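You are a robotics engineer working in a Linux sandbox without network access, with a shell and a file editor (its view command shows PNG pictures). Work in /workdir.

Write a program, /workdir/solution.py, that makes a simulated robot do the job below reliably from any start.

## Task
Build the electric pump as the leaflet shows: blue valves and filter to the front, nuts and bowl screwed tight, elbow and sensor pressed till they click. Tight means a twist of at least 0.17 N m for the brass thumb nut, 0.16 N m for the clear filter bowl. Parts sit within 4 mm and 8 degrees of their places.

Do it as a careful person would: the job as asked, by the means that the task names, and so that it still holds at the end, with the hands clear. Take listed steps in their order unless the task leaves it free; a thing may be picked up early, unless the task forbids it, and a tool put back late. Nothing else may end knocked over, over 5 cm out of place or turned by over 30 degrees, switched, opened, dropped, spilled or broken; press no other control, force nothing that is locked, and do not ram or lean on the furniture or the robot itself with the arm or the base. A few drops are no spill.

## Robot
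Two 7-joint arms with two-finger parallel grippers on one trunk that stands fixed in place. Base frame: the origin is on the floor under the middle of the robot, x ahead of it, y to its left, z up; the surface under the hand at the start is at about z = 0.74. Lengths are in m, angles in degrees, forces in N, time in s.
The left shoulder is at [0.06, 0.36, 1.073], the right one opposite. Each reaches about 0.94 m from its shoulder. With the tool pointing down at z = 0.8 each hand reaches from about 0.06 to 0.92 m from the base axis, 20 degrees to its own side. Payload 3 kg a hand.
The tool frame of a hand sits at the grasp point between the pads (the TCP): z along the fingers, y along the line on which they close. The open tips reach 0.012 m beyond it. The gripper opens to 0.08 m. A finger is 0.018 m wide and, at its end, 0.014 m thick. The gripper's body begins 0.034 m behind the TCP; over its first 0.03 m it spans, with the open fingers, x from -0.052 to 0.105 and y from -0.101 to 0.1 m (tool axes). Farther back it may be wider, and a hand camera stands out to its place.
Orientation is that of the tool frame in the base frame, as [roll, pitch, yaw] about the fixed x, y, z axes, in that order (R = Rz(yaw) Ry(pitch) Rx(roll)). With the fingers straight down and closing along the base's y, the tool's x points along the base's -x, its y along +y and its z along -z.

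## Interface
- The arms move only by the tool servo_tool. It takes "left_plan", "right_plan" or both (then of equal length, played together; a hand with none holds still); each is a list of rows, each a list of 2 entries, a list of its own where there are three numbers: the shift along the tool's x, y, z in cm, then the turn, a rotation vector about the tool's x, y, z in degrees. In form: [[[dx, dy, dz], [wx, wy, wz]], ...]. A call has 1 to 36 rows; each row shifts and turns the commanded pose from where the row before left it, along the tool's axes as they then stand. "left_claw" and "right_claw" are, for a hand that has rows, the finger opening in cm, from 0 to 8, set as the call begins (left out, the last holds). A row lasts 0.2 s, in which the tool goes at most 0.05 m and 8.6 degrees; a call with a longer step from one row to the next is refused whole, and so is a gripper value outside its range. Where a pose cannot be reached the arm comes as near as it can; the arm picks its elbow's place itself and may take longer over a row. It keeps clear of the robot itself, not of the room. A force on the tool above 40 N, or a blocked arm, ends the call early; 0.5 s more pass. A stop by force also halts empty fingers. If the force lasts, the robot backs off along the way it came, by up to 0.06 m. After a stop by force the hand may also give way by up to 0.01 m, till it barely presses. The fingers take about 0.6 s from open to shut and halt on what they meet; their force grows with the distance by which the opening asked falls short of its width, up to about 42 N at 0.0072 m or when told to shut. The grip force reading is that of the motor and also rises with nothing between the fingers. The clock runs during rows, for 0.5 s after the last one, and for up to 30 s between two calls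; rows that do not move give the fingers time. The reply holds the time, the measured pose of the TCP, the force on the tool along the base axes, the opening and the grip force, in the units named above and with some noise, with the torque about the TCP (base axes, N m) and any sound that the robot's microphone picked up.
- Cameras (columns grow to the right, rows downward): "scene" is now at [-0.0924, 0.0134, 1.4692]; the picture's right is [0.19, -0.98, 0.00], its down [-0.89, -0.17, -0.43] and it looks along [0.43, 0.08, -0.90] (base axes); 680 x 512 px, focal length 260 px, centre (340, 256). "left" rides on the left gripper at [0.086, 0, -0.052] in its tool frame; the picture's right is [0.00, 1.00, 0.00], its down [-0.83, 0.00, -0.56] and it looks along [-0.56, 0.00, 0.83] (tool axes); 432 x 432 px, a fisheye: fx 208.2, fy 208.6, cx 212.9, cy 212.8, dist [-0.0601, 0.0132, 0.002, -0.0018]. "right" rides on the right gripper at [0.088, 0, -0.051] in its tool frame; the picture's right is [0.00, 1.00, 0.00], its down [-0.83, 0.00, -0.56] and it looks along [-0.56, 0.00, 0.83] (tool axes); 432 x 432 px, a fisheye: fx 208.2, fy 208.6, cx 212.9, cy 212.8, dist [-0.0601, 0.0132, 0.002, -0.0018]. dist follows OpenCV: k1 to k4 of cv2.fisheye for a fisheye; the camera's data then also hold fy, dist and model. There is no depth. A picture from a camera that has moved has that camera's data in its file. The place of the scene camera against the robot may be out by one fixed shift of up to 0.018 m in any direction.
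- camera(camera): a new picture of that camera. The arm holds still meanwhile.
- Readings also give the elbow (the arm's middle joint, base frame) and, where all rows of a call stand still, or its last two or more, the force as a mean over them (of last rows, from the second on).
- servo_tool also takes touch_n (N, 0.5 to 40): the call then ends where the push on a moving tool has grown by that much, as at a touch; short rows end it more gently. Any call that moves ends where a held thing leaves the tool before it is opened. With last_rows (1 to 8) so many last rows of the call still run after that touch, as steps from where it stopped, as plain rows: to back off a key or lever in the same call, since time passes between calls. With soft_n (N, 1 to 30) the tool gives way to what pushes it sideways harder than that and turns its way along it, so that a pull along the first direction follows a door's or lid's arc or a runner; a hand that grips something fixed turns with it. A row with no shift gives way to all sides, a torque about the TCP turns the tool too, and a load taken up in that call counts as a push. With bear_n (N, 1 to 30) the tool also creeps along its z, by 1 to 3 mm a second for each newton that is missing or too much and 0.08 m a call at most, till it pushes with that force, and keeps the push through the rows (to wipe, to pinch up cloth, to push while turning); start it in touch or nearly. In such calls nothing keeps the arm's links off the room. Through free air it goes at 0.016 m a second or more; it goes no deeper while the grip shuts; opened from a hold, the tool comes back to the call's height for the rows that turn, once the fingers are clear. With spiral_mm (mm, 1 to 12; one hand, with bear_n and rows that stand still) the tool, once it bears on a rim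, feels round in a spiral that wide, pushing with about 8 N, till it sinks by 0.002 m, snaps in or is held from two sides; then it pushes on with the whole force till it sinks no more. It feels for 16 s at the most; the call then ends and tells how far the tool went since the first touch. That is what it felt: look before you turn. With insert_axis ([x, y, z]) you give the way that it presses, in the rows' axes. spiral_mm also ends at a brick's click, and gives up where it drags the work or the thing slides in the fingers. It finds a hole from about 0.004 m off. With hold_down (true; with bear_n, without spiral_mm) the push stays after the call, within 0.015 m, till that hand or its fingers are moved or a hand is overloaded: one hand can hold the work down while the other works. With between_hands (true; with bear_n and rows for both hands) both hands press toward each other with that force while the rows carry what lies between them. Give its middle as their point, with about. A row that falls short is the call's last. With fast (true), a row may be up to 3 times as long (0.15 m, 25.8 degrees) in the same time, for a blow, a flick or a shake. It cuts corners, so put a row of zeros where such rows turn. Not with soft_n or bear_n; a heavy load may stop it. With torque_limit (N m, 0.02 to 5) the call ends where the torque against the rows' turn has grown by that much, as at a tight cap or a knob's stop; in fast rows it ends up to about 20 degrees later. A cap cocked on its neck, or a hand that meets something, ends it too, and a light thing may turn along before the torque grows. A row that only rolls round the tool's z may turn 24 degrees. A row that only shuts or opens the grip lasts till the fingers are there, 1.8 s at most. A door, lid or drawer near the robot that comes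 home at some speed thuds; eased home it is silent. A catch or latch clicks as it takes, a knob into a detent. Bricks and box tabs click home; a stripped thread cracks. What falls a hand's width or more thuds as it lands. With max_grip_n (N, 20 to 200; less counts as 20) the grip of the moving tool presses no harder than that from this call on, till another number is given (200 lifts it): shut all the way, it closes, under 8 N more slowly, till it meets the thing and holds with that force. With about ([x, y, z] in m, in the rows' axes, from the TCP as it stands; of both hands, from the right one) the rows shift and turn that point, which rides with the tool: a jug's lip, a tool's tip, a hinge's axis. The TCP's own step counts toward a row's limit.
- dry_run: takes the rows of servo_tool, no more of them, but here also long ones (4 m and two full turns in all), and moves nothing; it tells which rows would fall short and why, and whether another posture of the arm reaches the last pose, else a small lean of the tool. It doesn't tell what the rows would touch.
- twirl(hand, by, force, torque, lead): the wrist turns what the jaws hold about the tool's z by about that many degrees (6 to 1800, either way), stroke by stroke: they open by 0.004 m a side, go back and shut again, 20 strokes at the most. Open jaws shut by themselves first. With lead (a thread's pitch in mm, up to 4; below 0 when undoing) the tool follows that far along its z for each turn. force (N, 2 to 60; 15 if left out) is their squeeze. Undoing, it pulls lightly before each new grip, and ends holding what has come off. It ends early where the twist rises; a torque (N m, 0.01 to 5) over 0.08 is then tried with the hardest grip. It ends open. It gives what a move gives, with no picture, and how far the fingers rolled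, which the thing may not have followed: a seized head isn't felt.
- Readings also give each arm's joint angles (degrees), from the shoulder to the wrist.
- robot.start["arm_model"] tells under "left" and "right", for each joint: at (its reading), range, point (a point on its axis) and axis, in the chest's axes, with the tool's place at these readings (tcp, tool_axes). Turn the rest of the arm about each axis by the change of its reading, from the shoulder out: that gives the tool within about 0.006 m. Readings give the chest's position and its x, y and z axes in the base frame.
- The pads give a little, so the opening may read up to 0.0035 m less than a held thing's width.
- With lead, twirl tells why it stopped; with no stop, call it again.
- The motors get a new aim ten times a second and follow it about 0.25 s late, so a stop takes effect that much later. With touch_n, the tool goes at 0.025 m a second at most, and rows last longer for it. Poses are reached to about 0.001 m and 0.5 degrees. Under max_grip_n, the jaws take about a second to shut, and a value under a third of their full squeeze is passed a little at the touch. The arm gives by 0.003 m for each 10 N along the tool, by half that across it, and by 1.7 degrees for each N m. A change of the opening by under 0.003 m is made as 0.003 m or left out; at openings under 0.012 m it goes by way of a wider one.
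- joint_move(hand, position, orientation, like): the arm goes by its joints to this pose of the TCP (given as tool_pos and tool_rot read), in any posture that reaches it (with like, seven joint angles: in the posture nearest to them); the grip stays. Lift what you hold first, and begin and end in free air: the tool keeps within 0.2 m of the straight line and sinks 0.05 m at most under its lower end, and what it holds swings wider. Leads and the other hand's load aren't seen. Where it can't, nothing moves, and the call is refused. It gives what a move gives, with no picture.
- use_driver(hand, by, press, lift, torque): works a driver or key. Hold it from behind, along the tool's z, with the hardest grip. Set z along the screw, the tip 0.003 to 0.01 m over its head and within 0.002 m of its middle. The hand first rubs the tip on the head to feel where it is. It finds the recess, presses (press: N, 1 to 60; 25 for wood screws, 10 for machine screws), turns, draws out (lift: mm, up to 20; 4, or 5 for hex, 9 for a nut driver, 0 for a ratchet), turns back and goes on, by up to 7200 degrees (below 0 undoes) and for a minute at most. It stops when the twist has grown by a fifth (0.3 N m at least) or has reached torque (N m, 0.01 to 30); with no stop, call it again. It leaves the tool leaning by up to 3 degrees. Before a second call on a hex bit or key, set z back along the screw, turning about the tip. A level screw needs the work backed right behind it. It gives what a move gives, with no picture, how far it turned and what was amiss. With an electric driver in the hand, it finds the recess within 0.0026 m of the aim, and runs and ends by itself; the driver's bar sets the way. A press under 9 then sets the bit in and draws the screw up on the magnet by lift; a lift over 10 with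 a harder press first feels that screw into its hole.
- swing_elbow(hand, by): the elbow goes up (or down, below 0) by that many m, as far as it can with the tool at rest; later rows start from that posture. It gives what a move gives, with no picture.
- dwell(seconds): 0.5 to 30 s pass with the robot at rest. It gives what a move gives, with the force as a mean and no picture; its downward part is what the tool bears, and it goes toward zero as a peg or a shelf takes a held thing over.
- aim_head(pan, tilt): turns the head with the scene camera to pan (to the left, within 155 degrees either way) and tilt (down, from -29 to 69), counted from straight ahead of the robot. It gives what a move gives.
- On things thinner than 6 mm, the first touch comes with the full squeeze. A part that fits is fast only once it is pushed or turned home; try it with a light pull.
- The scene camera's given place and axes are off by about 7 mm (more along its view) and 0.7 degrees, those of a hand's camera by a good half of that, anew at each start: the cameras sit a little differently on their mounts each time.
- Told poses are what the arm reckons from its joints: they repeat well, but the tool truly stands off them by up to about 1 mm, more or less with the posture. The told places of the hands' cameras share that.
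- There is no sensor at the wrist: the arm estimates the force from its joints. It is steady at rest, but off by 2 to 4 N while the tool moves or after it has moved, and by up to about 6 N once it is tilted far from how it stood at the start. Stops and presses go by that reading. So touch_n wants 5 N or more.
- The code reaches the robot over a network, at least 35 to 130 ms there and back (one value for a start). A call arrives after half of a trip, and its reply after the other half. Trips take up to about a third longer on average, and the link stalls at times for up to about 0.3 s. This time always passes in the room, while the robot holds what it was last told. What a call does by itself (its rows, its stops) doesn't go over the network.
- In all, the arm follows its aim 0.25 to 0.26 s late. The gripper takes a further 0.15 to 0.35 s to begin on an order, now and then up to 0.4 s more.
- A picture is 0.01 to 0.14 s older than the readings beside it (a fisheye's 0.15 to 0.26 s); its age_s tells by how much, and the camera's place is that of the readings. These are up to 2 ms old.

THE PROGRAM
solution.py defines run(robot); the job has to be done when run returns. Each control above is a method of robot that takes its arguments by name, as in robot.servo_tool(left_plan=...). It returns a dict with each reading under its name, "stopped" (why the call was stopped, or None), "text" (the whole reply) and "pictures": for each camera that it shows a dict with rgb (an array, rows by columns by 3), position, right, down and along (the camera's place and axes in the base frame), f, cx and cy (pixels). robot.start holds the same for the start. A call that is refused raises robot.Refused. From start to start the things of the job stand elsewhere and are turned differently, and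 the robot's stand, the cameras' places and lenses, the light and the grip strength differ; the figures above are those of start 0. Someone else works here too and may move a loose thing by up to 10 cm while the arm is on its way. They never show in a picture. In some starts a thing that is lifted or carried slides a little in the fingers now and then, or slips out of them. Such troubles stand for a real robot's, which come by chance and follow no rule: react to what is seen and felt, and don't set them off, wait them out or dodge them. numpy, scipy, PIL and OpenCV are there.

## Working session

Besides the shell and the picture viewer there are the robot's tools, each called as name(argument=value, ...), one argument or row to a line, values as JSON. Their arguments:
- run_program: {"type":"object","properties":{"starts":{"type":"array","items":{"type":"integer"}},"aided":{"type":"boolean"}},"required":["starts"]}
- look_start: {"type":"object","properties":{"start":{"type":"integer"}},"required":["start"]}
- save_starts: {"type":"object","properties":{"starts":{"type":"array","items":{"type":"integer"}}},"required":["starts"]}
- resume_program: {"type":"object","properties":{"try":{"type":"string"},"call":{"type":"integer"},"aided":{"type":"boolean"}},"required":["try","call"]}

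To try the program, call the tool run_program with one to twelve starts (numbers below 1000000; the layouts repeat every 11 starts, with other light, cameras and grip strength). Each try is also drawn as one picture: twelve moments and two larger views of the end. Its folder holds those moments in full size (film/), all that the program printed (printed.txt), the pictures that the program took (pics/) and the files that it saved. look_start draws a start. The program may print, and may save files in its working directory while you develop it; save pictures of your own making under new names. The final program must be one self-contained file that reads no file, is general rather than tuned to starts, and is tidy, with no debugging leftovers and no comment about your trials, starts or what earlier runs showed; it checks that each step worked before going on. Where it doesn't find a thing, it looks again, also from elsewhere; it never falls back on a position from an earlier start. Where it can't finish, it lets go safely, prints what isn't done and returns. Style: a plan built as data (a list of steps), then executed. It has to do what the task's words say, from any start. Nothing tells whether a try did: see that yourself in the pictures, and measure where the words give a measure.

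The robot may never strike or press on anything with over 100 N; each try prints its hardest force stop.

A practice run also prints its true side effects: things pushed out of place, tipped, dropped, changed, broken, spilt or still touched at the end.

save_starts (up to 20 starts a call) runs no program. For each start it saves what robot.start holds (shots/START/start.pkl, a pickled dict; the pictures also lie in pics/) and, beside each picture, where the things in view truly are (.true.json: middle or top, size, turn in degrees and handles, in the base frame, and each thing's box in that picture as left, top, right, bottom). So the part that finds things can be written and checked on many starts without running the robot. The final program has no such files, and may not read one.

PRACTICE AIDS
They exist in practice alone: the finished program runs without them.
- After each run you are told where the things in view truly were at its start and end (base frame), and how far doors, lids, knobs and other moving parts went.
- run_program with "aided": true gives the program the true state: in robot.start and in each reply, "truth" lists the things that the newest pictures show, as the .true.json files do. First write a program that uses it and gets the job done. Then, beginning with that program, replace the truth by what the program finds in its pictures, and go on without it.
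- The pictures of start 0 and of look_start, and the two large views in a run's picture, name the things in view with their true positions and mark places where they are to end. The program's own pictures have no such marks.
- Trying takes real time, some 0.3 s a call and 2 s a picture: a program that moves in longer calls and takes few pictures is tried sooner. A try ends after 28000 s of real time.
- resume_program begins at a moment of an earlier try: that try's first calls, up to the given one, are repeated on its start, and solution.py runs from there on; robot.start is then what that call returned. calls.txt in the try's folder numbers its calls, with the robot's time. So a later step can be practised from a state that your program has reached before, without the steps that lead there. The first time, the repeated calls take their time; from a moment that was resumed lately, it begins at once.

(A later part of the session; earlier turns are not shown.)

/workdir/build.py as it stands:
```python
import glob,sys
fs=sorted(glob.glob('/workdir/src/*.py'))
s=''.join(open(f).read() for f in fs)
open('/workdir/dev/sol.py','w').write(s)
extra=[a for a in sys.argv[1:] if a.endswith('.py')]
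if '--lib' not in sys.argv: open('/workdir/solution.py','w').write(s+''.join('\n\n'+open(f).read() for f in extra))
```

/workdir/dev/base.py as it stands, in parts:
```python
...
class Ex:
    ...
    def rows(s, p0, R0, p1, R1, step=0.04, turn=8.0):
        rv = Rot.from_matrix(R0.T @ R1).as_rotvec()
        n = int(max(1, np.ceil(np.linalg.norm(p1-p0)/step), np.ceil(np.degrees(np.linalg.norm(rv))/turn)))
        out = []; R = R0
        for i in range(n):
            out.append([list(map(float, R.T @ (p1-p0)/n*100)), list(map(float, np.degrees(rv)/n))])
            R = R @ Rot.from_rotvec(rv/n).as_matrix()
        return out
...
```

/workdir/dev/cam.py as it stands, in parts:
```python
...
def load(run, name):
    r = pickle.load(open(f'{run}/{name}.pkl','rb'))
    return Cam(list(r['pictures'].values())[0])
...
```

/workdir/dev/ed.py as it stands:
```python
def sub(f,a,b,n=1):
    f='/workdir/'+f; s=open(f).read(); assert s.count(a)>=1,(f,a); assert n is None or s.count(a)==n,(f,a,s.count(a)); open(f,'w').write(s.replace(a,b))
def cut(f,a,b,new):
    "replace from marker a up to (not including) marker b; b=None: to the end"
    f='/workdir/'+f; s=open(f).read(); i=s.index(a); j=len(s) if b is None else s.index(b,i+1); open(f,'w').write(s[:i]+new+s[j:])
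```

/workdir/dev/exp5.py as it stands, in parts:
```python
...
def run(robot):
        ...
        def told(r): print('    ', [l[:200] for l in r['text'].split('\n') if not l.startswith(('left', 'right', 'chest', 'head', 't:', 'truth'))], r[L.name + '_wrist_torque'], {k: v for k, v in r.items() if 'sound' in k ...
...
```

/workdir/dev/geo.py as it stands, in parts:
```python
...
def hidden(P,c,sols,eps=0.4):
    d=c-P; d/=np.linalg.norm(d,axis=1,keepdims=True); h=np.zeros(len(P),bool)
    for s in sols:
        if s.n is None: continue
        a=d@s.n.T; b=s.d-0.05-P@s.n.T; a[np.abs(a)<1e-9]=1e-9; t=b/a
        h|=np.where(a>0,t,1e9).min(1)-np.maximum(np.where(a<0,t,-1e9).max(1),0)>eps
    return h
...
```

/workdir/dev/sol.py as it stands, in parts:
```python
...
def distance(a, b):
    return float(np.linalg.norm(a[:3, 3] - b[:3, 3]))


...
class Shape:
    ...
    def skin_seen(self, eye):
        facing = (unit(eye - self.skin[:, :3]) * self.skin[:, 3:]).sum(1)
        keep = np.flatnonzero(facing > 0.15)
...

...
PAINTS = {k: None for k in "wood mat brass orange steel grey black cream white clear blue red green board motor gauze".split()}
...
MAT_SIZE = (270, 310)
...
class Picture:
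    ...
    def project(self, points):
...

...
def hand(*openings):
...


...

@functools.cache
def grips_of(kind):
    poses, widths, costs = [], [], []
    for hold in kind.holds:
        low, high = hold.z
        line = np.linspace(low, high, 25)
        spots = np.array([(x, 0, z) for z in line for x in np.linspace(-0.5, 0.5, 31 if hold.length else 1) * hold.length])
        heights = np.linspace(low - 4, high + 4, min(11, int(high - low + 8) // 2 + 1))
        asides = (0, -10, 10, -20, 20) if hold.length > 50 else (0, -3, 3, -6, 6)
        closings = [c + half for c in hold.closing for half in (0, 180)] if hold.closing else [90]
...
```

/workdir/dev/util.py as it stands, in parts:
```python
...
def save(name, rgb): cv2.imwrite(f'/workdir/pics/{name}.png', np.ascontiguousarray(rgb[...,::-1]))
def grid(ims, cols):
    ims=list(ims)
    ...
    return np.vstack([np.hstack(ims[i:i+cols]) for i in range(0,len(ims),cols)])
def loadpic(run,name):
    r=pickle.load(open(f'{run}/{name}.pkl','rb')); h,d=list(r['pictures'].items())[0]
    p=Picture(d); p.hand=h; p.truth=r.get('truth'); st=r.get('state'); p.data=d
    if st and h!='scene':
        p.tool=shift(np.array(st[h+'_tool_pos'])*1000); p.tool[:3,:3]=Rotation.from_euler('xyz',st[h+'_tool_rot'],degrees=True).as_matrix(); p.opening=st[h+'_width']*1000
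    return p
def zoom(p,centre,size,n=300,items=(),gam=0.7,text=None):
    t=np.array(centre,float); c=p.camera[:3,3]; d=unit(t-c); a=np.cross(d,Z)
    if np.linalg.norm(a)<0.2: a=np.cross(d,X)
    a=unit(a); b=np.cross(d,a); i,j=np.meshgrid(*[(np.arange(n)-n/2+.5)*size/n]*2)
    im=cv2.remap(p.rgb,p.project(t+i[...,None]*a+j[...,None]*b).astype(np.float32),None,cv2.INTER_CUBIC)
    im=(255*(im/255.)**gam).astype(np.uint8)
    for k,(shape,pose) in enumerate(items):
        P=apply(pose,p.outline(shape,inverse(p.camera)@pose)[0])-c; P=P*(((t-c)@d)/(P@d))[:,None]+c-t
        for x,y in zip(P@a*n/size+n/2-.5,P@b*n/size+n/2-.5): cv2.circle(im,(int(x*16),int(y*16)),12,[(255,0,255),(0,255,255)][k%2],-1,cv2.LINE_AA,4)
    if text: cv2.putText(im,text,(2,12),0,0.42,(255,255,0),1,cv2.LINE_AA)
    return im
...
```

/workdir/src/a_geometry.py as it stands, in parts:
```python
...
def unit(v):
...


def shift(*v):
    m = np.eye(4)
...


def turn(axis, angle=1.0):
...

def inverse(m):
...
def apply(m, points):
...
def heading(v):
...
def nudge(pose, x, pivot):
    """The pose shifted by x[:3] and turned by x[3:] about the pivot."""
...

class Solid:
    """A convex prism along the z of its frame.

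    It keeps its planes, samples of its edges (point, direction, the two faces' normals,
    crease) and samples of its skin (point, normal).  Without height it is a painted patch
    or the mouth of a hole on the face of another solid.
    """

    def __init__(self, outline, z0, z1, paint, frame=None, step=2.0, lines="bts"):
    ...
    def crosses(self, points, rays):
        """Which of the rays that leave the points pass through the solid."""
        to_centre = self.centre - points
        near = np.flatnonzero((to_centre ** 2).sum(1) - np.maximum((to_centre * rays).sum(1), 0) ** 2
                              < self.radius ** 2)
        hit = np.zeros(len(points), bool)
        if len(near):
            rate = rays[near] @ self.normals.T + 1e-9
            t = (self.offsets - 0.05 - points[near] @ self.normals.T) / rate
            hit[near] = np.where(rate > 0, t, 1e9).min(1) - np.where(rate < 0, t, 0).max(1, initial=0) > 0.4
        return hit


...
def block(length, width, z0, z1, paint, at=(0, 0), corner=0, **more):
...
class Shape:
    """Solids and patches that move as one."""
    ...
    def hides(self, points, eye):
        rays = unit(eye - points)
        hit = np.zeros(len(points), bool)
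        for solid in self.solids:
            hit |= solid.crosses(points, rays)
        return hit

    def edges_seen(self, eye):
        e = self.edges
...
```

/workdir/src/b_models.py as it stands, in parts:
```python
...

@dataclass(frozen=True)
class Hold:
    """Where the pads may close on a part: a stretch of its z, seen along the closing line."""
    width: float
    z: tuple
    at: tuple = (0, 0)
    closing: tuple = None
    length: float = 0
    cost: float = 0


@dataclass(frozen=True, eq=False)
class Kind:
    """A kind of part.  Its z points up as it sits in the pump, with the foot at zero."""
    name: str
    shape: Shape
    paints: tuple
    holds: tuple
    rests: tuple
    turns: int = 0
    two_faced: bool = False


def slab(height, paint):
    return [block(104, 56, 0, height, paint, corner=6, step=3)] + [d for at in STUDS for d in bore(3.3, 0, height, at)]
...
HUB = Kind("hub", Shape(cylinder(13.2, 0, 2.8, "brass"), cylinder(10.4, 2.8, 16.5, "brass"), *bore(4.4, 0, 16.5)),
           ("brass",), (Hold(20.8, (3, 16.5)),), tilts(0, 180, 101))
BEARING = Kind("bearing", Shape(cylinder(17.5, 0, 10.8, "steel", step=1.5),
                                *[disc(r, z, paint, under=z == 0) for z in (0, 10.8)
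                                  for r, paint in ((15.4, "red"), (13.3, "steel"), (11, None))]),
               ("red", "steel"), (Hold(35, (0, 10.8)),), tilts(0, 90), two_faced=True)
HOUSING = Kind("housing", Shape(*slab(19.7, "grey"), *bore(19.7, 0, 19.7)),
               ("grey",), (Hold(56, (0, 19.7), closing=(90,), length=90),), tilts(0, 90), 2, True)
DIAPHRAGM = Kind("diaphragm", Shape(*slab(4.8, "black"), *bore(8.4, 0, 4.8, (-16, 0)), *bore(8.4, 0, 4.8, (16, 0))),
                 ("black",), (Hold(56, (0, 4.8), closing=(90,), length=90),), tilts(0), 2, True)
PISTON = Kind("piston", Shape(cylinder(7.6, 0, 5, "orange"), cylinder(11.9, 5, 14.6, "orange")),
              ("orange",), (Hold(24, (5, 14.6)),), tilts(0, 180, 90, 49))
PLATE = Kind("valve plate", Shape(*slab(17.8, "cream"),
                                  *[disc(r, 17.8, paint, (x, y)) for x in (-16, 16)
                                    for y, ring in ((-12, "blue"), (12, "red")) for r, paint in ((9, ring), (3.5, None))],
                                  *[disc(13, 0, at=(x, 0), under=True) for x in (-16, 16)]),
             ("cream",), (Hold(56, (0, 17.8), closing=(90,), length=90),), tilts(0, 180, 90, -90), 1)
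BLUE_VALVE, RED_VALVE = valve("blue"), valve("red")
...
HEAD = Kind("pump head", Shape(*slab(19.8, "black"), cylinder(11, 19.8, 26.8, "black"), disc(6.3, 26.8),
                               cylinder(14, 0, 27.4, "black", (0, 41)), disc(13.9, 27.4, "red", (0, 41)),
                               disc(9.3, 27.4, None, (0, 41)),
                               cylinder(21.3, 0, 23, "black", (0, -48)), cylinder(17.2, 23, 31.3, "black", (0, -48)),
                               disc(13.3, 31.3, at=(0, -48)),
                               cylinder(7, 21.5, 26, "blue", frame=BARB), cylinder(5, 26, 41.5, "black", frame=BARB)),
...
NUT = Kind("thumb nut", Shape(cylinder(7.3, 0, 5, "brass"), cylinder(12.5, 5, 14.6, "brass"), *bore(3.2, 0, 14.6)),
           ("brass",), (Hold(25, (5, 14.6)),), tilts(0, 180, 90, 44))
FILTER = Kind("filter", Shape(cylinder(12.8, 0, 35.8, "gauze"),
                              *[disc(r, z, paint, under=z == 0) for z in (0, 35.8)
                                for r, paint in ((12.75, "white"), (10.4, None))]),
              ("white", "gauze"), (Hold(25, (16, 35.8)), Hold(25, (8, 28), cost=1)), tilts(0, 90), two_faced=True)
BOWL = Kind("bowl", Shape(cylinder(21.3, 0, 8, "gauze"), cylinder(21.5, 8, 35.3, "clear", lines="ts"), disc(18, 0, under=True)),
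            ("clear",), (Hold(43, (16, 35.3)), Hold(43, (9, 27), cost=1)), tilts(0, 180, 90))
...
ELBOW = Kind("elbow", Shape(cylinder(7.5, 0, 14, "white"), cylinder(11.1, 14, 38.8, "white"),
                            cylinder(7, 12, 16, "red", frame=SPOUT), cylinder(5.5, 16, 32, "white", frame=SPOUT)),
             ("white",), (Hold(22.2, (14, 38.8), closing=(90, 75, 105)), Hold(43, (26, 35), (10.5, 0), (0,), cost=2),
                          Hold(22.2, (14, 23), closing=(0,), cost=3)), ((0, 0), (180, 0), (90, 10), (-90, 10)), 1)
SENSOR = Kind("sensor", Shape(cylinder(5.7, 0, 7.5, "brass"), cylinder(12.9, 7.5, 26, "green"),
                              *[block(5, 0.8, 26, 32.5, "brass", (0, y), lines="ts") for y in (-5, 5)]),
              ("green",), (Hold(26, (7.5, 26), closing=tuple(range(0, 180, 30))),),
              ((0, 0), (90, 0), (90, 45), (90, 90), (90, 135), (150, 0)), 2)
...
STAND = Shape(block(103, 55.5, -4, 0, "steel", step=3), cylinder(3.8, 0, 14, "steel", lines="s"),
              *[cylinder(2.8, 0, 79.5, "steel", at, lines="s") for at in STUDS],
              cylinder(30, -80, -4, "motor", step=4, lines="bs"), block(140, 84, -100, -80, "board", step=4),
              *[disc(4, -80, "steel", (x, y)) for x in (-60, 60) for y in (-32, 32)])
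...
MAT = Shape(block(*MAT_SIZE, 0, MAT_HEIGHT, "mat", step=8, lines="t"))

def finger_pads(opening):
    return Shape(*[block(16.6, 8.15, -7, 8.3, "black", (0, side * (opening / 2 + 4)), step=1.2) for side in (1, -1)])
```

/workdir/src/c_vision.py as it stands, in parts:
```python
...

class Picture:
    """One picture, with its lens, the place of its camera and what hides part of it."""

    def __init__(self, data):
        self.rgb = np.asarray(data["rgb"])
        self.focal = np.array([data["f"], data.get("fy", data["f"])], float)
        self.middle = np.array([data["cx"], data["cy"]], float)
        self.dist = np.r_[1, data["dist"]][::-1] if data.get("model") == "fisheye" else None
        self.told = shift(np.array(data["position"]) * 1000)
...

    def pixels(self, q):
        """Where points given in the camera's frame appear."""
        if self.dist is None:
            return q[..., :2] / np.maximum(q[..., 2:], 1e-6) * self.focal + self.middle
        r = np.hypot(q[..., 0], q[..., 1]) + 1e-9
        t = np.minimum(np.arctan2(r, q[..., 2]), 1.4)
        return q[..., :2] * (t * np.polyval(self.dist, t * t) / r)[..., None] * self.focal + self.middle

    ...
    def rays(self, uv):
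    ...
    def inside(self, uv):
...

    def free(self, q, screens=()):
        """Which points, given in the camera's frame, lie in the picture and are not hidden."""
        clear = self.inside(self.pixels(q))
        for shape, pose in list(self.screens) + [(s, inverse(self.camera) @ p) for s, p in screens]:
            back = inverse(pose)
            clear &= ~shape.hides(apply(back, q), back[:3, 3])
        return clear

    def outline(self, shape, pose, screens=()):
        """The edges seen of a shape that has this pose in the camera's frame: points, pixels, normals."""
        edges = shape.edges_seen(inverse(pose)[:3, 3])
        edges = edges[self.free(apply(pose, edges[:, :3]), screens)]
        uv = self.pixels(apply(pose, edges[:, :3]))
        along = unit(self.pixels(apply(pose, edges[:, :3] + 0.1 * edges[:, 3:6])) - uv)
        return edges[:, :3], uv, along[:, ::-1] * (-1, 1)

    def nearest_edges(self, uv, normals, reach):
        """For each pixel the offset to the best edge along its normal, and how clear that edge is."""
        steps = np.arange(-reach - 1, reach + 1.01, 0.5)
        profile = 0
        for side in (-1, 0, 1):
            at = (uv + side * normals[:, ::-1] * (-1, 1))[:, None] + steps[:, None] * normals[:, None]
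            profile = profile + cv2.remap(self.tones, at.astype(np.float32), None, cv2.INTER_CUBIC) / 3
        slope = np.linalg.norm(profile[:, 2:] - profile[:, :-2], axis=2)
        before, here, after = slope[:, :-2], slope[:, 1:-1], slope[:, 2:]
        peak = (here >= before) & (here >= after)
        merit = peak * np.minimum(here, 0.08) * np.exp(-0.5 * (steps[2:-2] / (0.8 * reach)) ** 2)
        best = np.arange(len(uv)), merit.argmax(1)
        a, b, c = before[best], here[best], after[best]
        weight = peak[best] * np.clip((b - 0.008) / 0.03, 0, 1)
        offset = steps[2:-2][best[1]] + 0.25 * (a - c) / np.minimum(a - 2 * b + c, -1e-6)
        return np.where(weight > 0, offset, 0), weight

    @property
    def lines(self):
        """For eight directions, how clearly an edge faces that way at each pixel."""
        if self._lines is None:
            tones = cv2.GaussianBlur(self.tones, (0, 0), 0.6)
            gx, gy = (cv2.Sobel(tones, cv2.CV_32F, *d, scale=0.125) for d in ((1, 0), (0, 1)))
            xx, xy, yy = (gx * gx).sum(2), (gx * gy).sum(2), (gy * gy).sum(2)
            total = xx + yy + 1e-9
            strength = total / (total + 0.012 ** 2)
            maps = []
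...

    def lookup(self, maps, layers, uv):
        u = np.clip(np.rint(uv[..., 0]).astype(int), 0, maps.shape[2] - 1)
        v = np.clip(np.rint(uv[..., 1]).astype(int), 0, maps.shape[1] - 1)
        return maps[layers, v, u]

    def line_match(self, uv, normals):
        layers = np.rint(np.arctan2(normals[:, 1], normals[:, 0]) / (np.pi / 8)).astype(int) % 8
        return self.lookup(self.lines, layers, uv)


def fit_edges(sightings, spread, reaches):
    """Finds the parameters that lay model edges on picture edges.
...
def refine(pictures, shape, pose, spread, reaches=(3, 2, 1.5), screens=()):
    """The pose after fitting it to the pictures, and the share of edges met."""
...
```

View /workdir/pics/g.png

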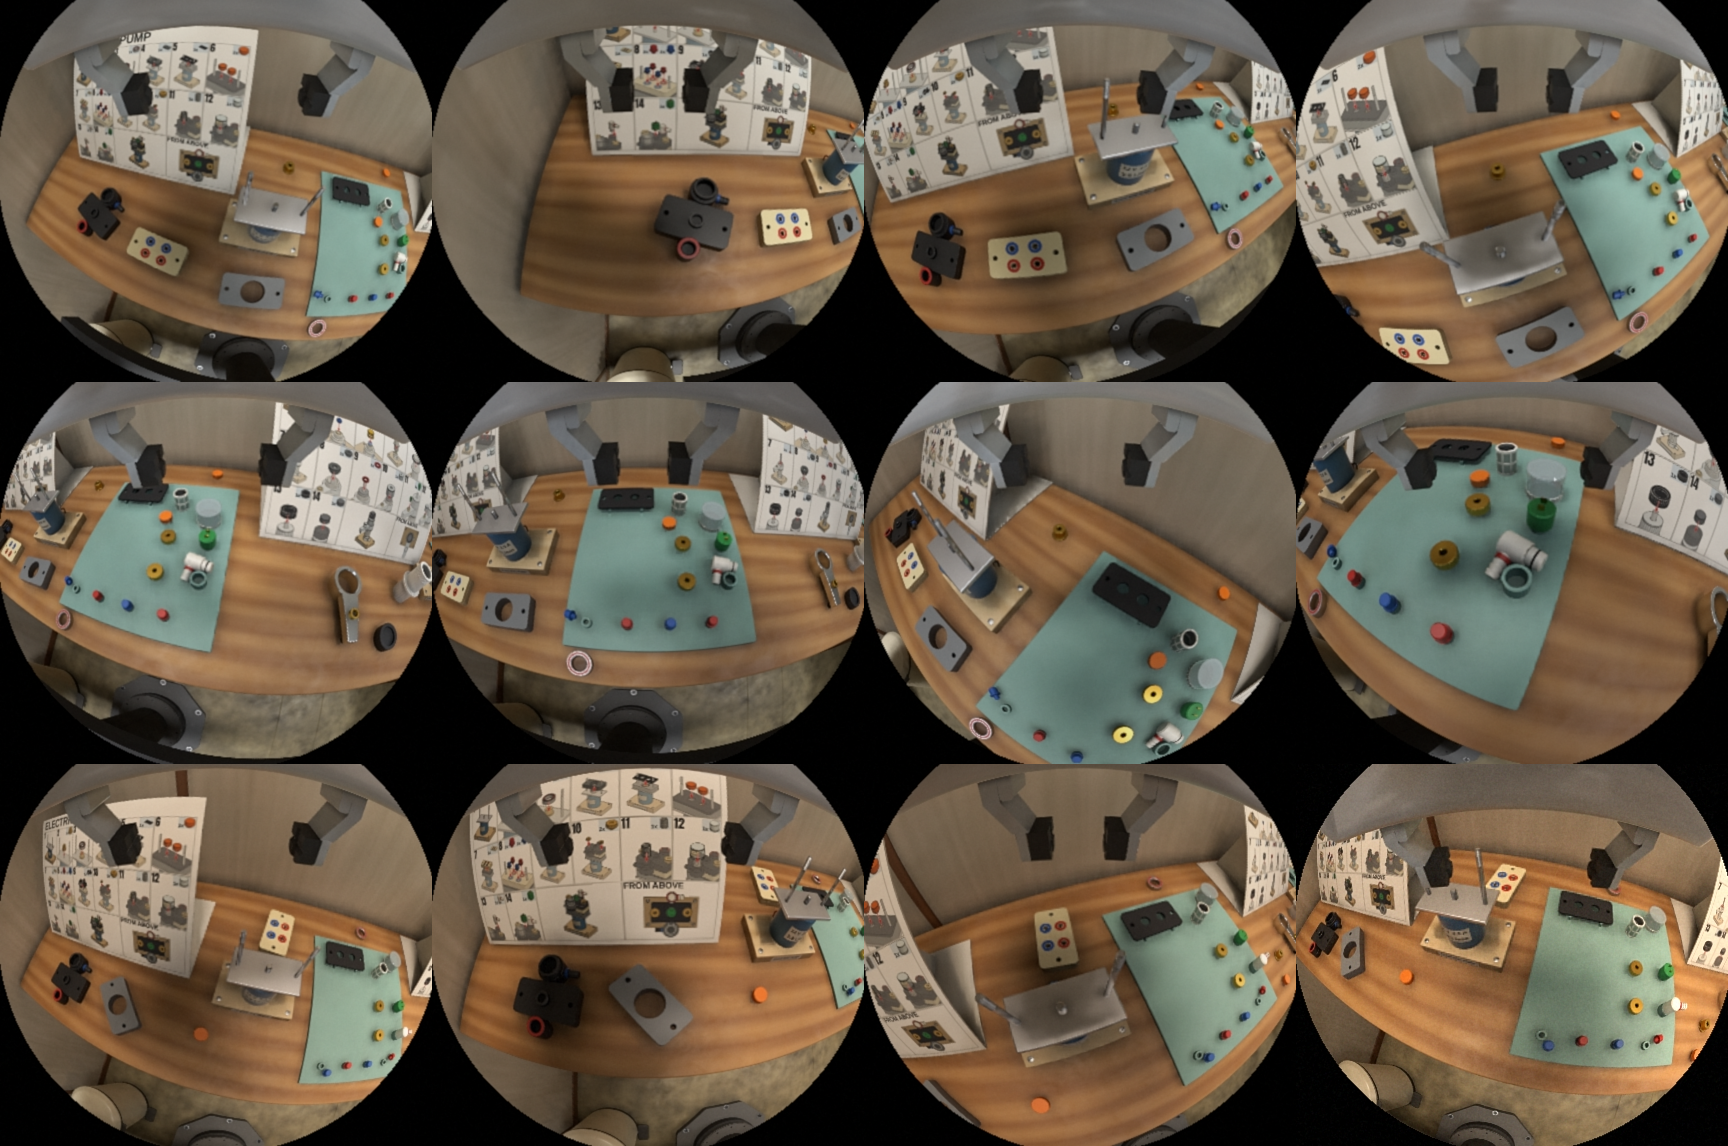

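```bash
cd /workdir; python3 - <<'E'
import sys; sys.path.insert(0,'dev')
from ed import *
cut('src/c_vision.py','class Picture:','    def pixels(self, q):','''@dataclass
class Eye:
    """What has been learnt about a camera: its offset from the told place and its colour cast."""
    fix: np.ndarray = field(default_factory=lambda: np.eye(4))
    cast: np.ndarray = field(default_factory=lambda: np.zeros(3))


class Picture:
    """One picture, with its lens, the place of its camera and, if it rides on one, the hand."""

    def __init__(self, data, eye, tool=None, opening=0):
        self.rgb, self.eye, self.tool, self.opening = np.asarray(data["rgb"]), eye, tool, opening
        self.focal = np.array([data["f"], data.get("fy", data["f"])], float)
        self.middle = np.array([data["cx"], data["cy"]], float)
        self.dist = np.r_[1, data["dist"]][::-1] if data.get("model") == "fisheye" else None
        self.told = shift(np.array(data["position"]) * 1000)
        self.told[:3, :3] = Rotation.from_matrix(np.array([data["right"], data["down"], data["along"]]).T).as_matrix()
        self.tones = cv2.GaussianBlur((np.sqrt(self.rgb / 255) * TONE_STEPS).astype(np.uint16), (0, 0), 0.6)

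    @property
    def camera(self):
        return self.told @ self.eye.fix

''')
cut('src/c_vision.py','    def free(self, q, screens=()):','    def outline(','''    def free(self, q, screens=()):
        """Which points, given in the camera's frame, lie in the picture and are not hidden."""
        clear = self.inside(self.pixels(q))
        if screens is not None:
            own = [] if self.tool is None else [(hand_screen(round(self.opening)), self.tool)]
            for shape, pose in own + list(screens):
                back = inverse(pose) @ self.camera
                clear &= ~shape.hides(apply(back, q), back[:3, 3])
        return clear

''')
sub('src/c_vision.py','None, cv2.INTER_CUBIC) / 3','None, cv2.INTER_CUBIC) / (3 * TONE_STEPS)')
cut('src/c_vision.py','    @property\n    def lines(self):','    def lookup(','''    @functools.cached_property
    def lines(self):
        """For eight directions, how clearly an edge faces that way at each pixel, from 0 to 255."""
        tones = cv2.GaussianBlur(self.tones.astype(np.float32) / TONE_STEPS, (0, 0), 0.6)
        gx, gy = (cv2.Sobel(tones, cv2.CV_32F, *d, scale=0.125) for d in ((1, 0), (0, 1)))
        xx, xy, yy = (gx * gx).sum(2), (gx * gy).sum(2), (gy * gy).sum(2)
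        total = xx + yy + 1e-9
        strength = 255 * total / (total + 0.012 ** 2)
        shares = ((xx * np.cos(a) ** 2 + xy * np.sin(2 * a) + yy * np.sin(a) ** 2) / total
                  for a in np.arange(8, dtype=np.float32) * np.pi / 8)
        return np.array([(strength * np.square(share * share)).astype(np.uint8) for share in shares])

''')
sub('src/c_vision.py','return self.lookup(self.lines, layers, uv)','return self.lookup(self.lines, layers, uv) / 255')
sub('src/c_vision.py','@dataclass\nclass Eye:','TONE_STEPS = 30000\n\n\n@dataclass\nclass Eye:')
sub('src/a_geometry.py','''        rays = unit(eye - points)
        hit = np.zeros(len(points), bool)
        for solid in self.solids:
            hit |= solid.crosses(points, rays)
        return hit
''','''        rays = unit(eye - points)
        hit = np.zeros(len(points), bool)
        near = passing(points, rays, self.centre, self.radius)
        for solid in self.solids if len(near) else ():
            hit[near] |= solid.crosses(points[near], rays[near])
        return hit
''')
sub('src/a_geometry.py','''        to_centre = self.centre - points
        near = np.flatnonzero((to_centre ** 2).sum(1) - np.maximum((to_centre * rays).sum(1), 0) ** 2
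                              < self.radius ** 2)
''','''        near = passing(points, rays, self.centre, self.radius)
''')
sub('src/a_geometry.py','class Solid:','''def passing(points, rays, centre, radius):
    """The numbers of the rays that come within the radius of the centre."""
    way = centre - points
    along = np.maximum(np.einsum("ij,ij->i", way, rays), 0)
    return np.flatnonzero(np.einsum("ij,ij->i", way, way) - along ** 2 < radius ** 2)


class Solid:''')
open('src/b_models.py','a').write('''

@functools.cache
def hand_screen(opening):
    """What a hand hides from its own camera."""
    parts = [block(length, outer - inner, z0, z1, None, (0, side * (opening + inner + outer) / 2), step=50)
             for length, inner, outer, z0, z1 in ((18, 0, 15, -8, 9.5), (22, 3, 26, -36, -8)) for side in (1, -1)]
    return Shape(*parts, block(40, 210, -120, -33, None, step=50))
''')
sub('src/b_models.py','def finger_pads(opening):','@functools.lru_cache(maxsize=16)\ndef finger_pads(opening):')
open('src/c_vision.py','a').write('''

def find_pads(pictures):
    """Corrects the place of a hand's camera by the finger pads, which are in all its pictures."""
    eye = pictures[0].eye
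    offsets = np.array(list(itertools.product(range(-10, 11), repeat=3)), float)
    mount, merit = inverse(pictures[0].tool) @ pictures[0].told, 0
    for p in pictures:
        points, _, normals = p.outline(finger_pads(p.opening), inverse(mount), None)
        merit = merit + p.line_match(p.pixels(apply(inverse(mount), points[::4] - offsets[:, None])), normals[::4]).mean(1)
    rough = shift(offsets[merit.argmax()]) @ mount

    def sightings(x):
        return [(p, finger_pads(p.opening), inverse(nudge(rough, x, np.zeros(3))), None) for p in pictures]

    x = fit_edges(sightings, [3, 3, 3, 0.4, 0.4, 0.4], (2, 1.5, 1.5))[0]
    eye.fix = inverse(mount) @ nudge(rough, x, np.zeros(3))


def calibrate(pictures, pump, mat):
    """Fits the cameras' places, the stand and the mat to all the pictures together."""
    eyes = list({id(p.eye): p.eye for p in pictures}.values())
    mounts = [next(inverse(p.tool) @ p.camera for p in pictures if p.eye is eye) for eye in eyes]

    def unpack(x):
        fixes = [inverse(m) @ nudge(m, x[7 + 6 * k:13 + 6 * k], np.zeros(3)) for k, m in enumerate(mounts)]
        return (nudge(pump, np.r_[x[:3], 0, 0, x[3]], pump[:3, 3]),
                nudge(mat, np.r_[x[4:6], x[2], 0, 0, x[6]], mat[:3, 3]), dict(zip(map(id, eyes), fixes)))

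    def sightings(x):
        pump_now, mat_now, fixes = unpack(x)
        seen = []
        for p in pictures:
            back = inverse(p.camera @ fixes[id(p.eye)])
            seen += [(p, finger_pads(p.opening), back @ p.tool, None), (p, STAND, back @ pump_now, ()),
                     (p, MAT, back @ mat_now, [(STAND, pump)])]
        return seen

    x = fit_edges(sightings, [5, 5, 5, 2, 5, 5, 2] + [1, 1, 1, 0.5, 0.5, 0.5] * len(eyes), (4, 3, 2, 1.5, 1.5))[0]
    pump, mat, fixes = unpack(x)
    for eye in eyes:
        eye.fix = eye.fix @ fixes[id(eye)]
    return pump, mat
''')
cut('dev/util.py','def loadpic(','def zoom(','''EYES={}
def eye_of(run,h):
    k=(run.rstrip('/').split('start')[-1],h)
    if k not in EYES:
        EYES[k]=Eye()
        try: EYES[k].fix,EYES[k].cast=pickle.load(open(f'/workdir/dev/cal/{k[0]}.pk','rb'))[h]
        except (OSError,KeyError): pass
    return EYES[k]
def loadpic(run,name):
    r=pickle.load(open(f'{run}/{name}.pkl','rb')); h,d=list(r['pictures'].items())[0]; st=r.get('state'); tool=None; op=0
    if st and h!='scene':
        tool=shift(np.array(st[h+'_tool_pos'])*1000); tool[:3,:3]=Rotation.from_euler('xyz',st[h+'_tool_rot'],degrees=True).as_matrix(); op=st[h+'_width']*1000
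    p=Picture(d,eye_of(run,h),tool,op); p.hand=h; p.truth=r.get('truth'); p.name=name
    return p
np.set_printoptions(precision=2,suppress=True,linewidth=200)
KINDS = {'hub': HUB, 'bearing': BEARING, 'housing': HOUSING, 'diaphragm': DIAPHRAGM, 'piston': PISTON, 'plate': PLATE, 'blue': BLUE_VALVE, 'red': RED_VALVE,
         'head': HEAD, 'nut': NUT, 'gauze': FILTER, 'bowl': BOWL, 'elbow': ELBOW, 'sensor': SENSOR}
def kind_of(t): return next((k for n, k in KINDS.items() if n in t['name'].split()), None)
def pose_of(t):
    k = kind_of(t); return shift(np.array(t['centre']) * 1000) @ turn(Z, t['yaw']) @ shift(-k.shape.centre)
STANDS={0:(494.1,160),7:(494.1,160),10:(494,160),2:(744,110),3:(694,110),5:(694,110),9:(694,110),4:(644.1,159.2),6:(594.1,160),8:(444,210),1:(744,210)}
def survey(s): return [loadpic(f'../runs/013_start{s}',n) for n in 'L0 L1 L2 L3 L4 L5 R0 R1 R2 R3 R4 R5'.split()]
''')
E
python3 build.py --lib; mkdir -p dev/cal; cd dev; cat > t_cal.py <<'E'
from util import *
import time
for s in range(308,319):
    ps=survey(s); t=time.process_time()
    for e in EYES.values(): e.fix=np.eye(4)
    find_pads(ps[:6]); find_pads(ps[6:]); t1=time.process_time()-t
    T=pickle.load(open(f'../runs/013_start{s}/T.pkl','rb')); dp=pose_of(next(t for t in T if kind_of(t) is DIAPHRAGM))
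    mat=shift(0,0,740-dp[2,3])@dp@shift(55,-110,0); mat=mat@turn(Z,0)
    pump=shift(*STANDS[s%11],841)@turn(Z,-90)
    pump,sh=refine(ps[:2]+ps[4:6],STAND,pump,[8,8,0,0,0,2],(8,5,3,2))
    mat,sh2=refine(ps[6:],MAT,mat,[10,10,0,0,0,2],(14,8,5,3,2))
    f0=[p.eye.fix.copy() for p in (ps[0],ps[6])]
    pump,mat=calibrate(ps,pump,mat)
    rel=inverse(mat)@dp
    print(s,'stand',pump[:3,3],'%.2f'%heading(pump[:3,0]),'dia in mat',rel[:3,3],'%.1f'%heading(rel[:3,0]),'%.2f %.2f'%(sh,sh2),'cpu %.1f %.1f'%(t1,time.process_time()-t), [np.r_[(inverse(f)@p.eye.fix)[:3,3]] for f,p in zip(f0,(ps[0],ps[6]))])
    pickle.dump({'left':(ps[0].eye.fix,ps[0].eye.cast),'right':(ps[6].eye.fix,ps[6].eye.cast),'pump':pump,'mat':mat},open(f'cal/{s}.pk','wb'))
E
python3 t_cal.py
```

```text
308 stand [495.67 159.72 840.73] -89.96 dia in mat [-61.44 107.91  15.87] -0.0 0.73 0.91 cpu 1.2 2.6 [array([-0.62, -0.51,  0.43]), array([ 0.16, -0.3 ,  0.82])]
309 stand [749.47 210.01 840.95] -89.97 dia in mat [-61.43 109.64  15.65] -0.1 0.24 0.90 cpu 1.1 2.5 [array([ 0.39, -0.67,  0.11]), array([-0.36,  0.04, -0.43])]
310 stand [744.21 110.38 841.47] -90.06 dia in mat [-60.51 109.83  15.13] -0.3 0.57 0.91 cpu 1.0 2.1 [array([-0.49,  0.31, -0.24]), array([-0.08, -0.76,  0.42])]
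311 stand [694.16 109.68 841.1 ] -89.92 dia in mat [-61.19 110.15  15.5 ] 0.0 0.70 0.88 cpu 1.0 2.2 [array([-0.19, -0.99,  0.25]), array([-0.16, -0.01, -0.14])]
312 stand [644.69 158.97 841.04] -89.88 dia in mat [-61.97 108.98  15.56] 0.1 0.77 0.73 cpu 1.1 2.5 [array([-0.09, -0.11,  0.08]), array([0.7 , 0.25, 0.16])]
313 stand [694.19 109.45 840.75] -90.10 dia in mat [-62.24 109.93  15.85] 0.4 0.71 0.90 cpu 1.0 2.1 [array([ 0.02, -1.03, -0.15]), array([ 0.26,  0.47, -0.16])]
314 stand [595.4  159.74 840.69] -89.95 dia in mat [-61.11 108.29  15.91] 0.1 0.68 0.86 cpu 1.3 2.9 [array([0.64, 0.15, 0.73]), array([ 0.38,  0.46, -0.99])]
315 stand [495.21 160.06 841.54] -89.88 dia in mat [-61.44 108.34  15.06] 0.5 0.69 0.79 cpu 1.2 2.9 [array([-0.74,  0.08, -0.03]), array([0.6 , 0.51, 0.32])]
316 stand [445.44 209.2  840.92] -90.12 dia in mat [-61.69 108.43  15.68] 0.1 0.69 0.84 cpu 1.3 2.8 [array([-0.03,  0.49,  0.22]), array([ 0.57, -0.07,  0.15])]
317 stand [694.7  109.94 840.49] -90.06 dia in mat [-61.62 109.3   16.11] -0.5 0.74 0.83 cpu 1.3 2.7 [array([-0.15,  0.17, -0.94]), array([ 0.03, -0.52,  0.19])]
318 stand [495.52 159.75 840.92] -89.92 dia in mat [-62.06 108.03  15.68] -0.3 0.67 0.73 cpu 1.0 2.2 [array([ 0.14, -0.9 ,  0.92]), array([0.66, 0.51, 0.  ])]
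```

```bash
cd /workdir/dev; cat > t_col.py <<'E'
from util import *
names=list(PAINTS); rows=[]; rng=np.random.default_rng(0); info=[]
def logc(p,uv):
    im=cv2.GaussianBlur(p.rgb.astype(np.float32),(0,0),0.6); c=np.log(im[np.rint(uv[:,1]).astype(int),np.rint(uv[:,0]).astype(int)]+6)
    return np.c_[c.mean(1),c[:,0]-c[:,1],c[:,2]-c[:,1]]
fits={}
for s in range(308,319):
    if s==309: continue
    ps=survey(s); cal=pickle.load(open(f'cal/{s}.pk','rb')); pump,mat=cal['pump'],cal['mat']
    T=pickle.load(open(f'../runs/013_start{s}/T.pkl','rb')); parts=[]
    for t in T:
        if t['tilt']>3: continue
        k=kind_of(t); pose=pose_of(t); near=sorted(ps,key=lambda p:distance(p.camera,pose))[:5]
        q,sh=refine(near,k.shape,pose,[2,2,1,0,0,2*bool(k.turns)],(2,1.5),[(STAND,pump)]); parts.append((k,q)); info.append((k.name,sh,*(q-pose)[:3,3]))
    allp=[pose_of(t)[:3,3] for t in T]+[pump[:3,3]]
    for i,p in enumerate(ps):
        eye=p.camera[:3,3]
        for k,q in [(k.shape,q) for k,q in parts]+[(STAND,pump)]:
            pts,paint,facing=k.skin_seen(apply(inverse(q),eye)); W=apply(q,pts)
            if np.linalg.norm(q[:3,3]-eye)>430: continue
            ok=p.free(apply(inverse(p.camera),W),[] if k is STAND else [(STAND,pump)])&(rng.random(len(pts))<facing)
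            rows.append(np.c_[np.full(ok.sum(),s),np.full(ok.sum(),i),paint[ok],logc(p,p.project(W[ok]))])
        W=apply(pump,np.c_[rng.uniform(-450,450,3000),rng.uniform(-185,225,3000),np.full(3000,-101)]); loc=apply(inverse(pump),W)
        m=np.abs(apply(inverse(mat),W)[:,:2])-np.array(MAT_SIZE)/2; on=m.max(1)<-10; off=m.max(1)>10; W[on,2]+=8
        ok=(np.linalg.norm(W[:,None,:2]-np.array(allp)[None,:,:2],axis=2).min(1)>np.where(on,45,75))&(on|off)&~((loc[:,1]>20)&((loc[:,0]<-40)|(loc[:,0]>380)))&(np.linalg.norm(W-eye,axis=1)<450)
        ok&=p.free(apply(inverse(p.camera),W),[(STAND,pump)])
        rows.append(np.c_[np.full(ok.sum(),s),np.full(ok.sum(),i),on[ok]*1,logc(p,p.project(W[ok]))])
R=np.vstack(rows); np.save('col.npy',R)
for n in sorted(set(i[0] for i in info)):
    a=np.array([i[1:] for i in info if i[0]==n]); print(n,len(a),'share',a[:,0].mean().round(2),a[:,0].min().round(2),'err',a[:,1:].mean(0),a[:,1:].std(0))
for s in (308,310,314,316):
    for cls in (0,1):
        print(s,names[cls],' | '.join(' '.join('%.2f'%v for v in np.median(R[(R[:,0]==s)&(R[:,1]==i)&(R[:,2]==cls),3:],0)) for i in (0,2,4,5,6,8,10) if ((R[:,0]==s)&(R[:,1]==i)&(R[:,2]==cls)).sum()>10))
E
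python3 t_col.py
```

```text
bearing 9 share 0.71 0.64 err [ 0.69 -0.7  -0.01] [0.49 0.53 0.45]
blue valve 18 share 0.79 0.69 err [ 0.51 -0.53 -0.  ] [0.66 0.43 0.58]
bowl 10 share 0.75 0.64 err [ 0.58 -1.65 -0.33] [0.59 0.58 0.46]
diaphragm 10 share 0.79 0.65 err [ 1.36 -1.38  0.1 ] [0.8  0.4  0.41]
elbow 8 share 0.82 0.73 err [ 0.2  -0.95 -0.56] [0.76 0.55 0.39]
filter 10 share 0.66 0.59 err [ 0.52 -0.65 -0.22] [0.4  0.55 1.19]
housing 10 share 0.91 0.84 err [ 0.53 -0.34 -0.29] [0.82 0.45 0.94]
hub 9 share 0.77 0.66 err [ 0.61 -0.74  0.07] [0.9  0.95 0.34]
piston 19 share 0.84 0.74 err [ 0.8  -0.91  0.19] [1.07 0.66 0.41]
pump head 10 share 0.76 0.6 err [ 0.07  0.2  -0.14] [0.69 0.69 1.02]
red valve 17 share 0.79 0.69 err [ 0.48 -0.58 -0.3 ] [0.71 0.43 0.55]
sensor 6 share 0.85 0.78 err [ 0.89 -1.58  1.02] [0.76 0.61 0.26]
thumb nut 20 share 0.89 0.81 err [ 0.58 -1.11  0.25] [0.75 0.47 0.44]
valve plate 10 share 0.85 0.71 err [ 0.48 -0.14  0.37] [0.58 0.62 0.78]
308 wood 4.50 0.31 -0.42 | 4.68 0.30 -0.41 | 4.52 0.32 -0.44 | 4.64 0.30 -0.43 | 4.79 0.28 -0.35 | 4.59 0.31 -0.42 | 4.56 0.32 -0.43
308 mat 5.06 -0.20 -0.07 | 5.03 -0.21 -0.07 | 5.03 -0.21 -0.07 | 4.98 -0.20 -0.06 | 4.90 -0.21 -0.06 | 4.73 -0.22 -0.06
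310 wood 4.32 0.37 -0.52 | 4.39 0.38 -0.52 | 4.38 0.38 -0.53 | 4.41 0.39 -0.53 | 4.59 0.37 -0.42 | 4.51 0.38 -0.44 | 4.29 0.40 -0.53
310 mat 4.85 -0.15 -0.17 | 4.87 -0.15 -0.17 | 4.78 -0.15 -0.16 | 4.65 -0.14 -0.15 | 4.71 -0.14 -0.15 | 4.46 -0.14 -0.14
314 wood 4.36 0.39 -0.49 | 4.37 0.38 -0.45 | 4.31 0.40 -0.50 | 4.29 0.38 -0.49 | 4.94 0.32 -0.40 | 4.65 0.36 -0.47 | 4.54 0.38 -0.48
314 mat 4.87 -0.13 -0.13 | 4.83 -0.13 -0.13 | 4.89 -0.13 -0.13 | 4.95 -0.16 -0.12 | 4.93 -0.16 -0.12 | 4.71 -0.15 -0.11
316 wood 4.25 0.32 -0.43 | 4.41 0.30 -0.38 | 4.29 0.31 -0.44 | 4.28 0.31 -0.44 | 4.68 0.36 -0.43 | 4.70 0.36 -0.47 | 4.31 0.38 -0.52
316 mat 4.91 -0.22 -0.07 | 4.93 -0.23 -0.07 | 4.75 -0.22 -0.07 | 4.74 -0.17 -0.14 | 4.81 -0.16 -0.14 | 4.70 -0.16 -0.14
```

```bash
cd /workdir/dev; cat > t_col2.py <<'E'
from util import *
names=list(PAINTS); R=np.load('col.npy'); C=R[:,3:].copy(); casts=[]
for s in np.unique(R[:,0]):
    for side in (0,1):
        g=(R[:,0]==s)&((R[:,1]>5)==side); casts.append(np.median(R[g&(R[:,2]==1),3:],0)); 
        if side: casts[-1][0]+=0.1
        C[g]-=casts[-1]
casts=np.array(casts); print(casts.mean(0),casts.std(0),casts.min(0),casts.max(0)); C+=casts.mean(0); np.save('col2.npy',np.c_[R[:,:3],C])
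ims=[]
for i,n in enumerate(names):
    c=C[R[:,2]==i]; im=np.zeros((200,400,3),np.uint8)
    if len(c):
        a=np.histogram2d(c[:,2],c[:,1],100,[[-1.5,1.5],[-1.5,1.5]])[0]; b=np.histogram2d(c[:,0],c[:,1]-c[:,2],100,[[2,6],[-2.5,2.5]])[0]
        h=np.hstack([a/a.max(),b/b.max()])[::-1]**0.4; im=cv2.resize(cv2.applyColorMap((h*255).astype(np.uint8),cv2.COLORMAP_INFERNO),None,fx=2,fy=2,interpolation=0)[...,::-1].copy()
        cv2.line(im,(100,0),(100,200),(60,60,60)); cv2.line(im,(0,100),(200,100),(60,60,60)); cv2.line(im,(300,0),(300,200),(60,60,60))
    cv2.putText(im,f'{n} {len(c)}',(2,12),0,0.45,(255,255,0),1); ims.append(im)
save('g',grid(ims,4))
E
python3 t_col2.py
```

```text
[ 4.87 -0.16 -0.12] [0.17 0.04 0.03] [ 4.59 -0.27 -0.17] [ 5.18 -0.11 -0.06]
```

View /workdir/pics/g.png

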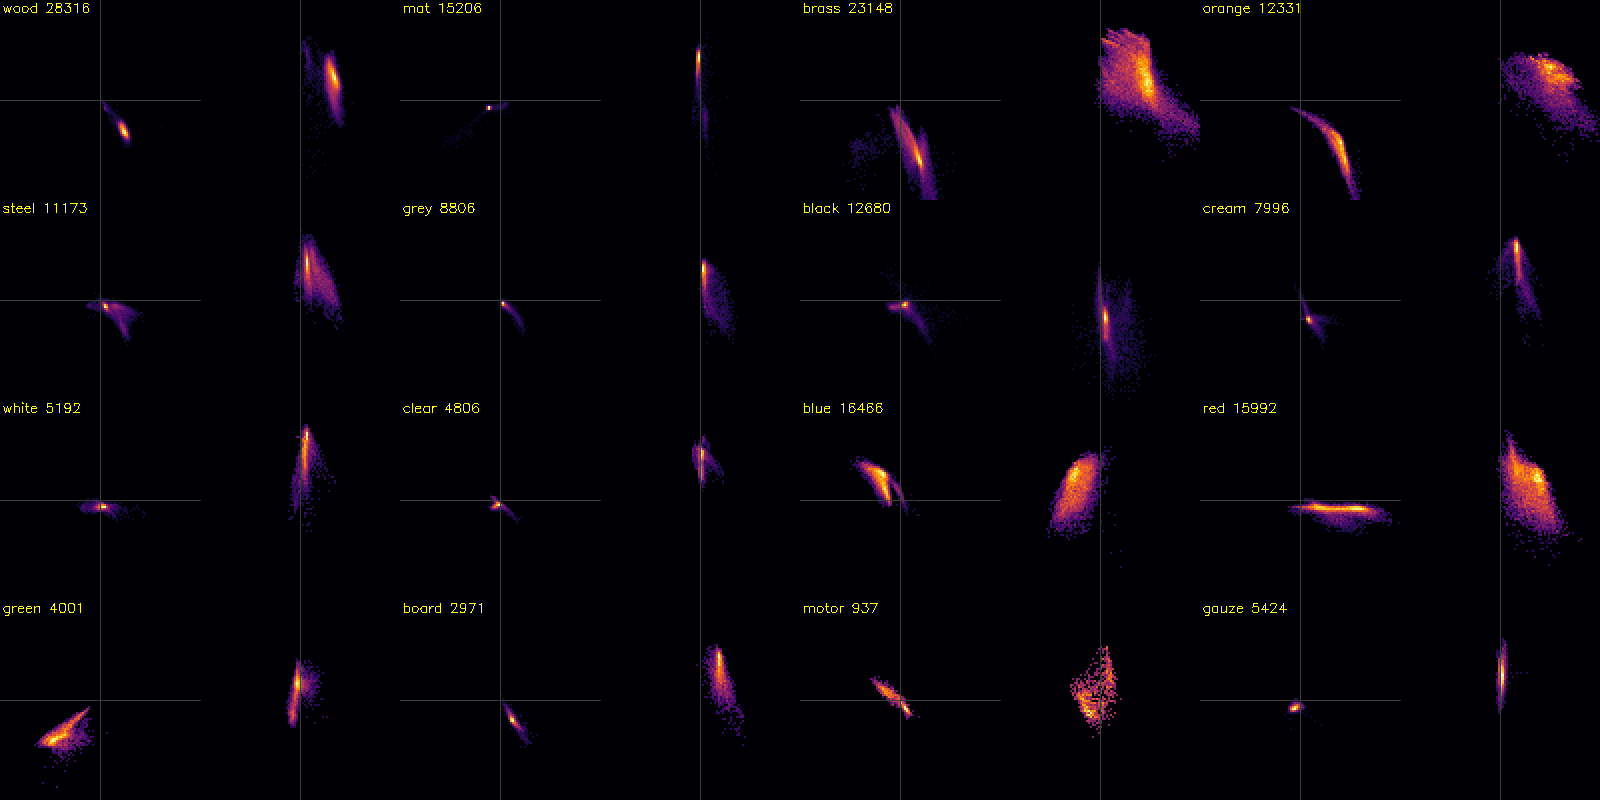

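```bash
cd /workdir/dev; cat > v1.py <<'E'
from util import *
for s in range(308,319):
    T=pickle.load(open(f'../runs/013_start{s}/T.pkl','rb')); cal=pickle.load(open(f'cal/{s}.pk','rb'))
    print(s%11,[(t['name'].split()[0][:4]+t['name'].split()[-1][:3],t['tilt'],t['foot_top_z'][0]) for t in T if t['tilt']>0 or ('valve' in t['name'] and 'plate' not in t['name'] and t['centre'][2]<.7575)])
acc={}
for s in (308,311,312,313,314,315,316,318):
    T=pickle.load(open(f'../runs/013_start{s}/T.pkl','rb')); dp=pose_of(next(t for t in T if kind_of(t) is DIAPHRAGM))
    for t in T:
        if kind_of(t) in (BLUE_VALVE,RED_VALVE,ELBOW,SENSOR) and t['tilt']==0 and abs(t['yaw']-heading(dp[:3,0]))<2:
            q=(inverse(dp)@pose_of(t))[:3,3]; acc.setdefault((kind_of(t).name,round(q[0]/30)),[]).append(q)
for k,v in acc.items(): print(k,len(v),np.median(v,0))
ims=[]
for run,n,c,sz in (('011_start7','dia_held',(601,-22,750),150),('011_start7','pi0_pre',(601,-22,750),150),('011_start7','nu0_pre',(601,-22,750),150),('013_start308','R6',(445,-195,758),90),('013_start308','R2',(445,-195,758),90),('013_start308','R4',(445,-195,758),90),('013_start308','R3',(383,20,752),70),('013_start308','R6',(383,20,752),70),('013_start316','R6',(389,-140,758),90),('013_start316','R2',(389,-140,758),90)):
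    ims.append(zoom(loadpic('../runs/'+run,n),c,sz,300,text=run[4:]+n))
save('g',grid(ims,5))
E
python3 v1.py
```

```text
0 [('blueval', 101, 0.743), ('whitelb', 90, 0.743)]
1 []
2 [('blueval', 0, 0.748), ('blueval', 0, 0.748)]
3 [('oranpis', 13, 0.738), ('blueval', 101, 0.745)]
4 [('blueval', 0, 0.748)]
5 [('brashub', 33, 0.738), ('steebea', 24, 0.738)]
6 [('redval', 101, 0.745)]
7 [('redval', 0, 0.748)]
8 [('redval', 101, 0.743)]
9 [('blueval', 0, 0.748), ('redval', 101, 0.745)]
10 []
('blue valve', 2) 7 [  70.05 -230.     -5.9 ]
('red valve', 1) 4 [  15.05 -230.     -5.9 ]
('red valve', 4) 7 [ 125.05 -230.     -5.9 ]
('blue valve', -1) 6 [ -39.95 -229.85   -5.9 ]
('elbow', 5) 6 [ 160.13 -170.     -6.  ]
('sensor', 5) 5 [ 160.   -105.     -9.85]
('red valve', 0) 2 [  13.56 -229.97   -5.9 ]
```

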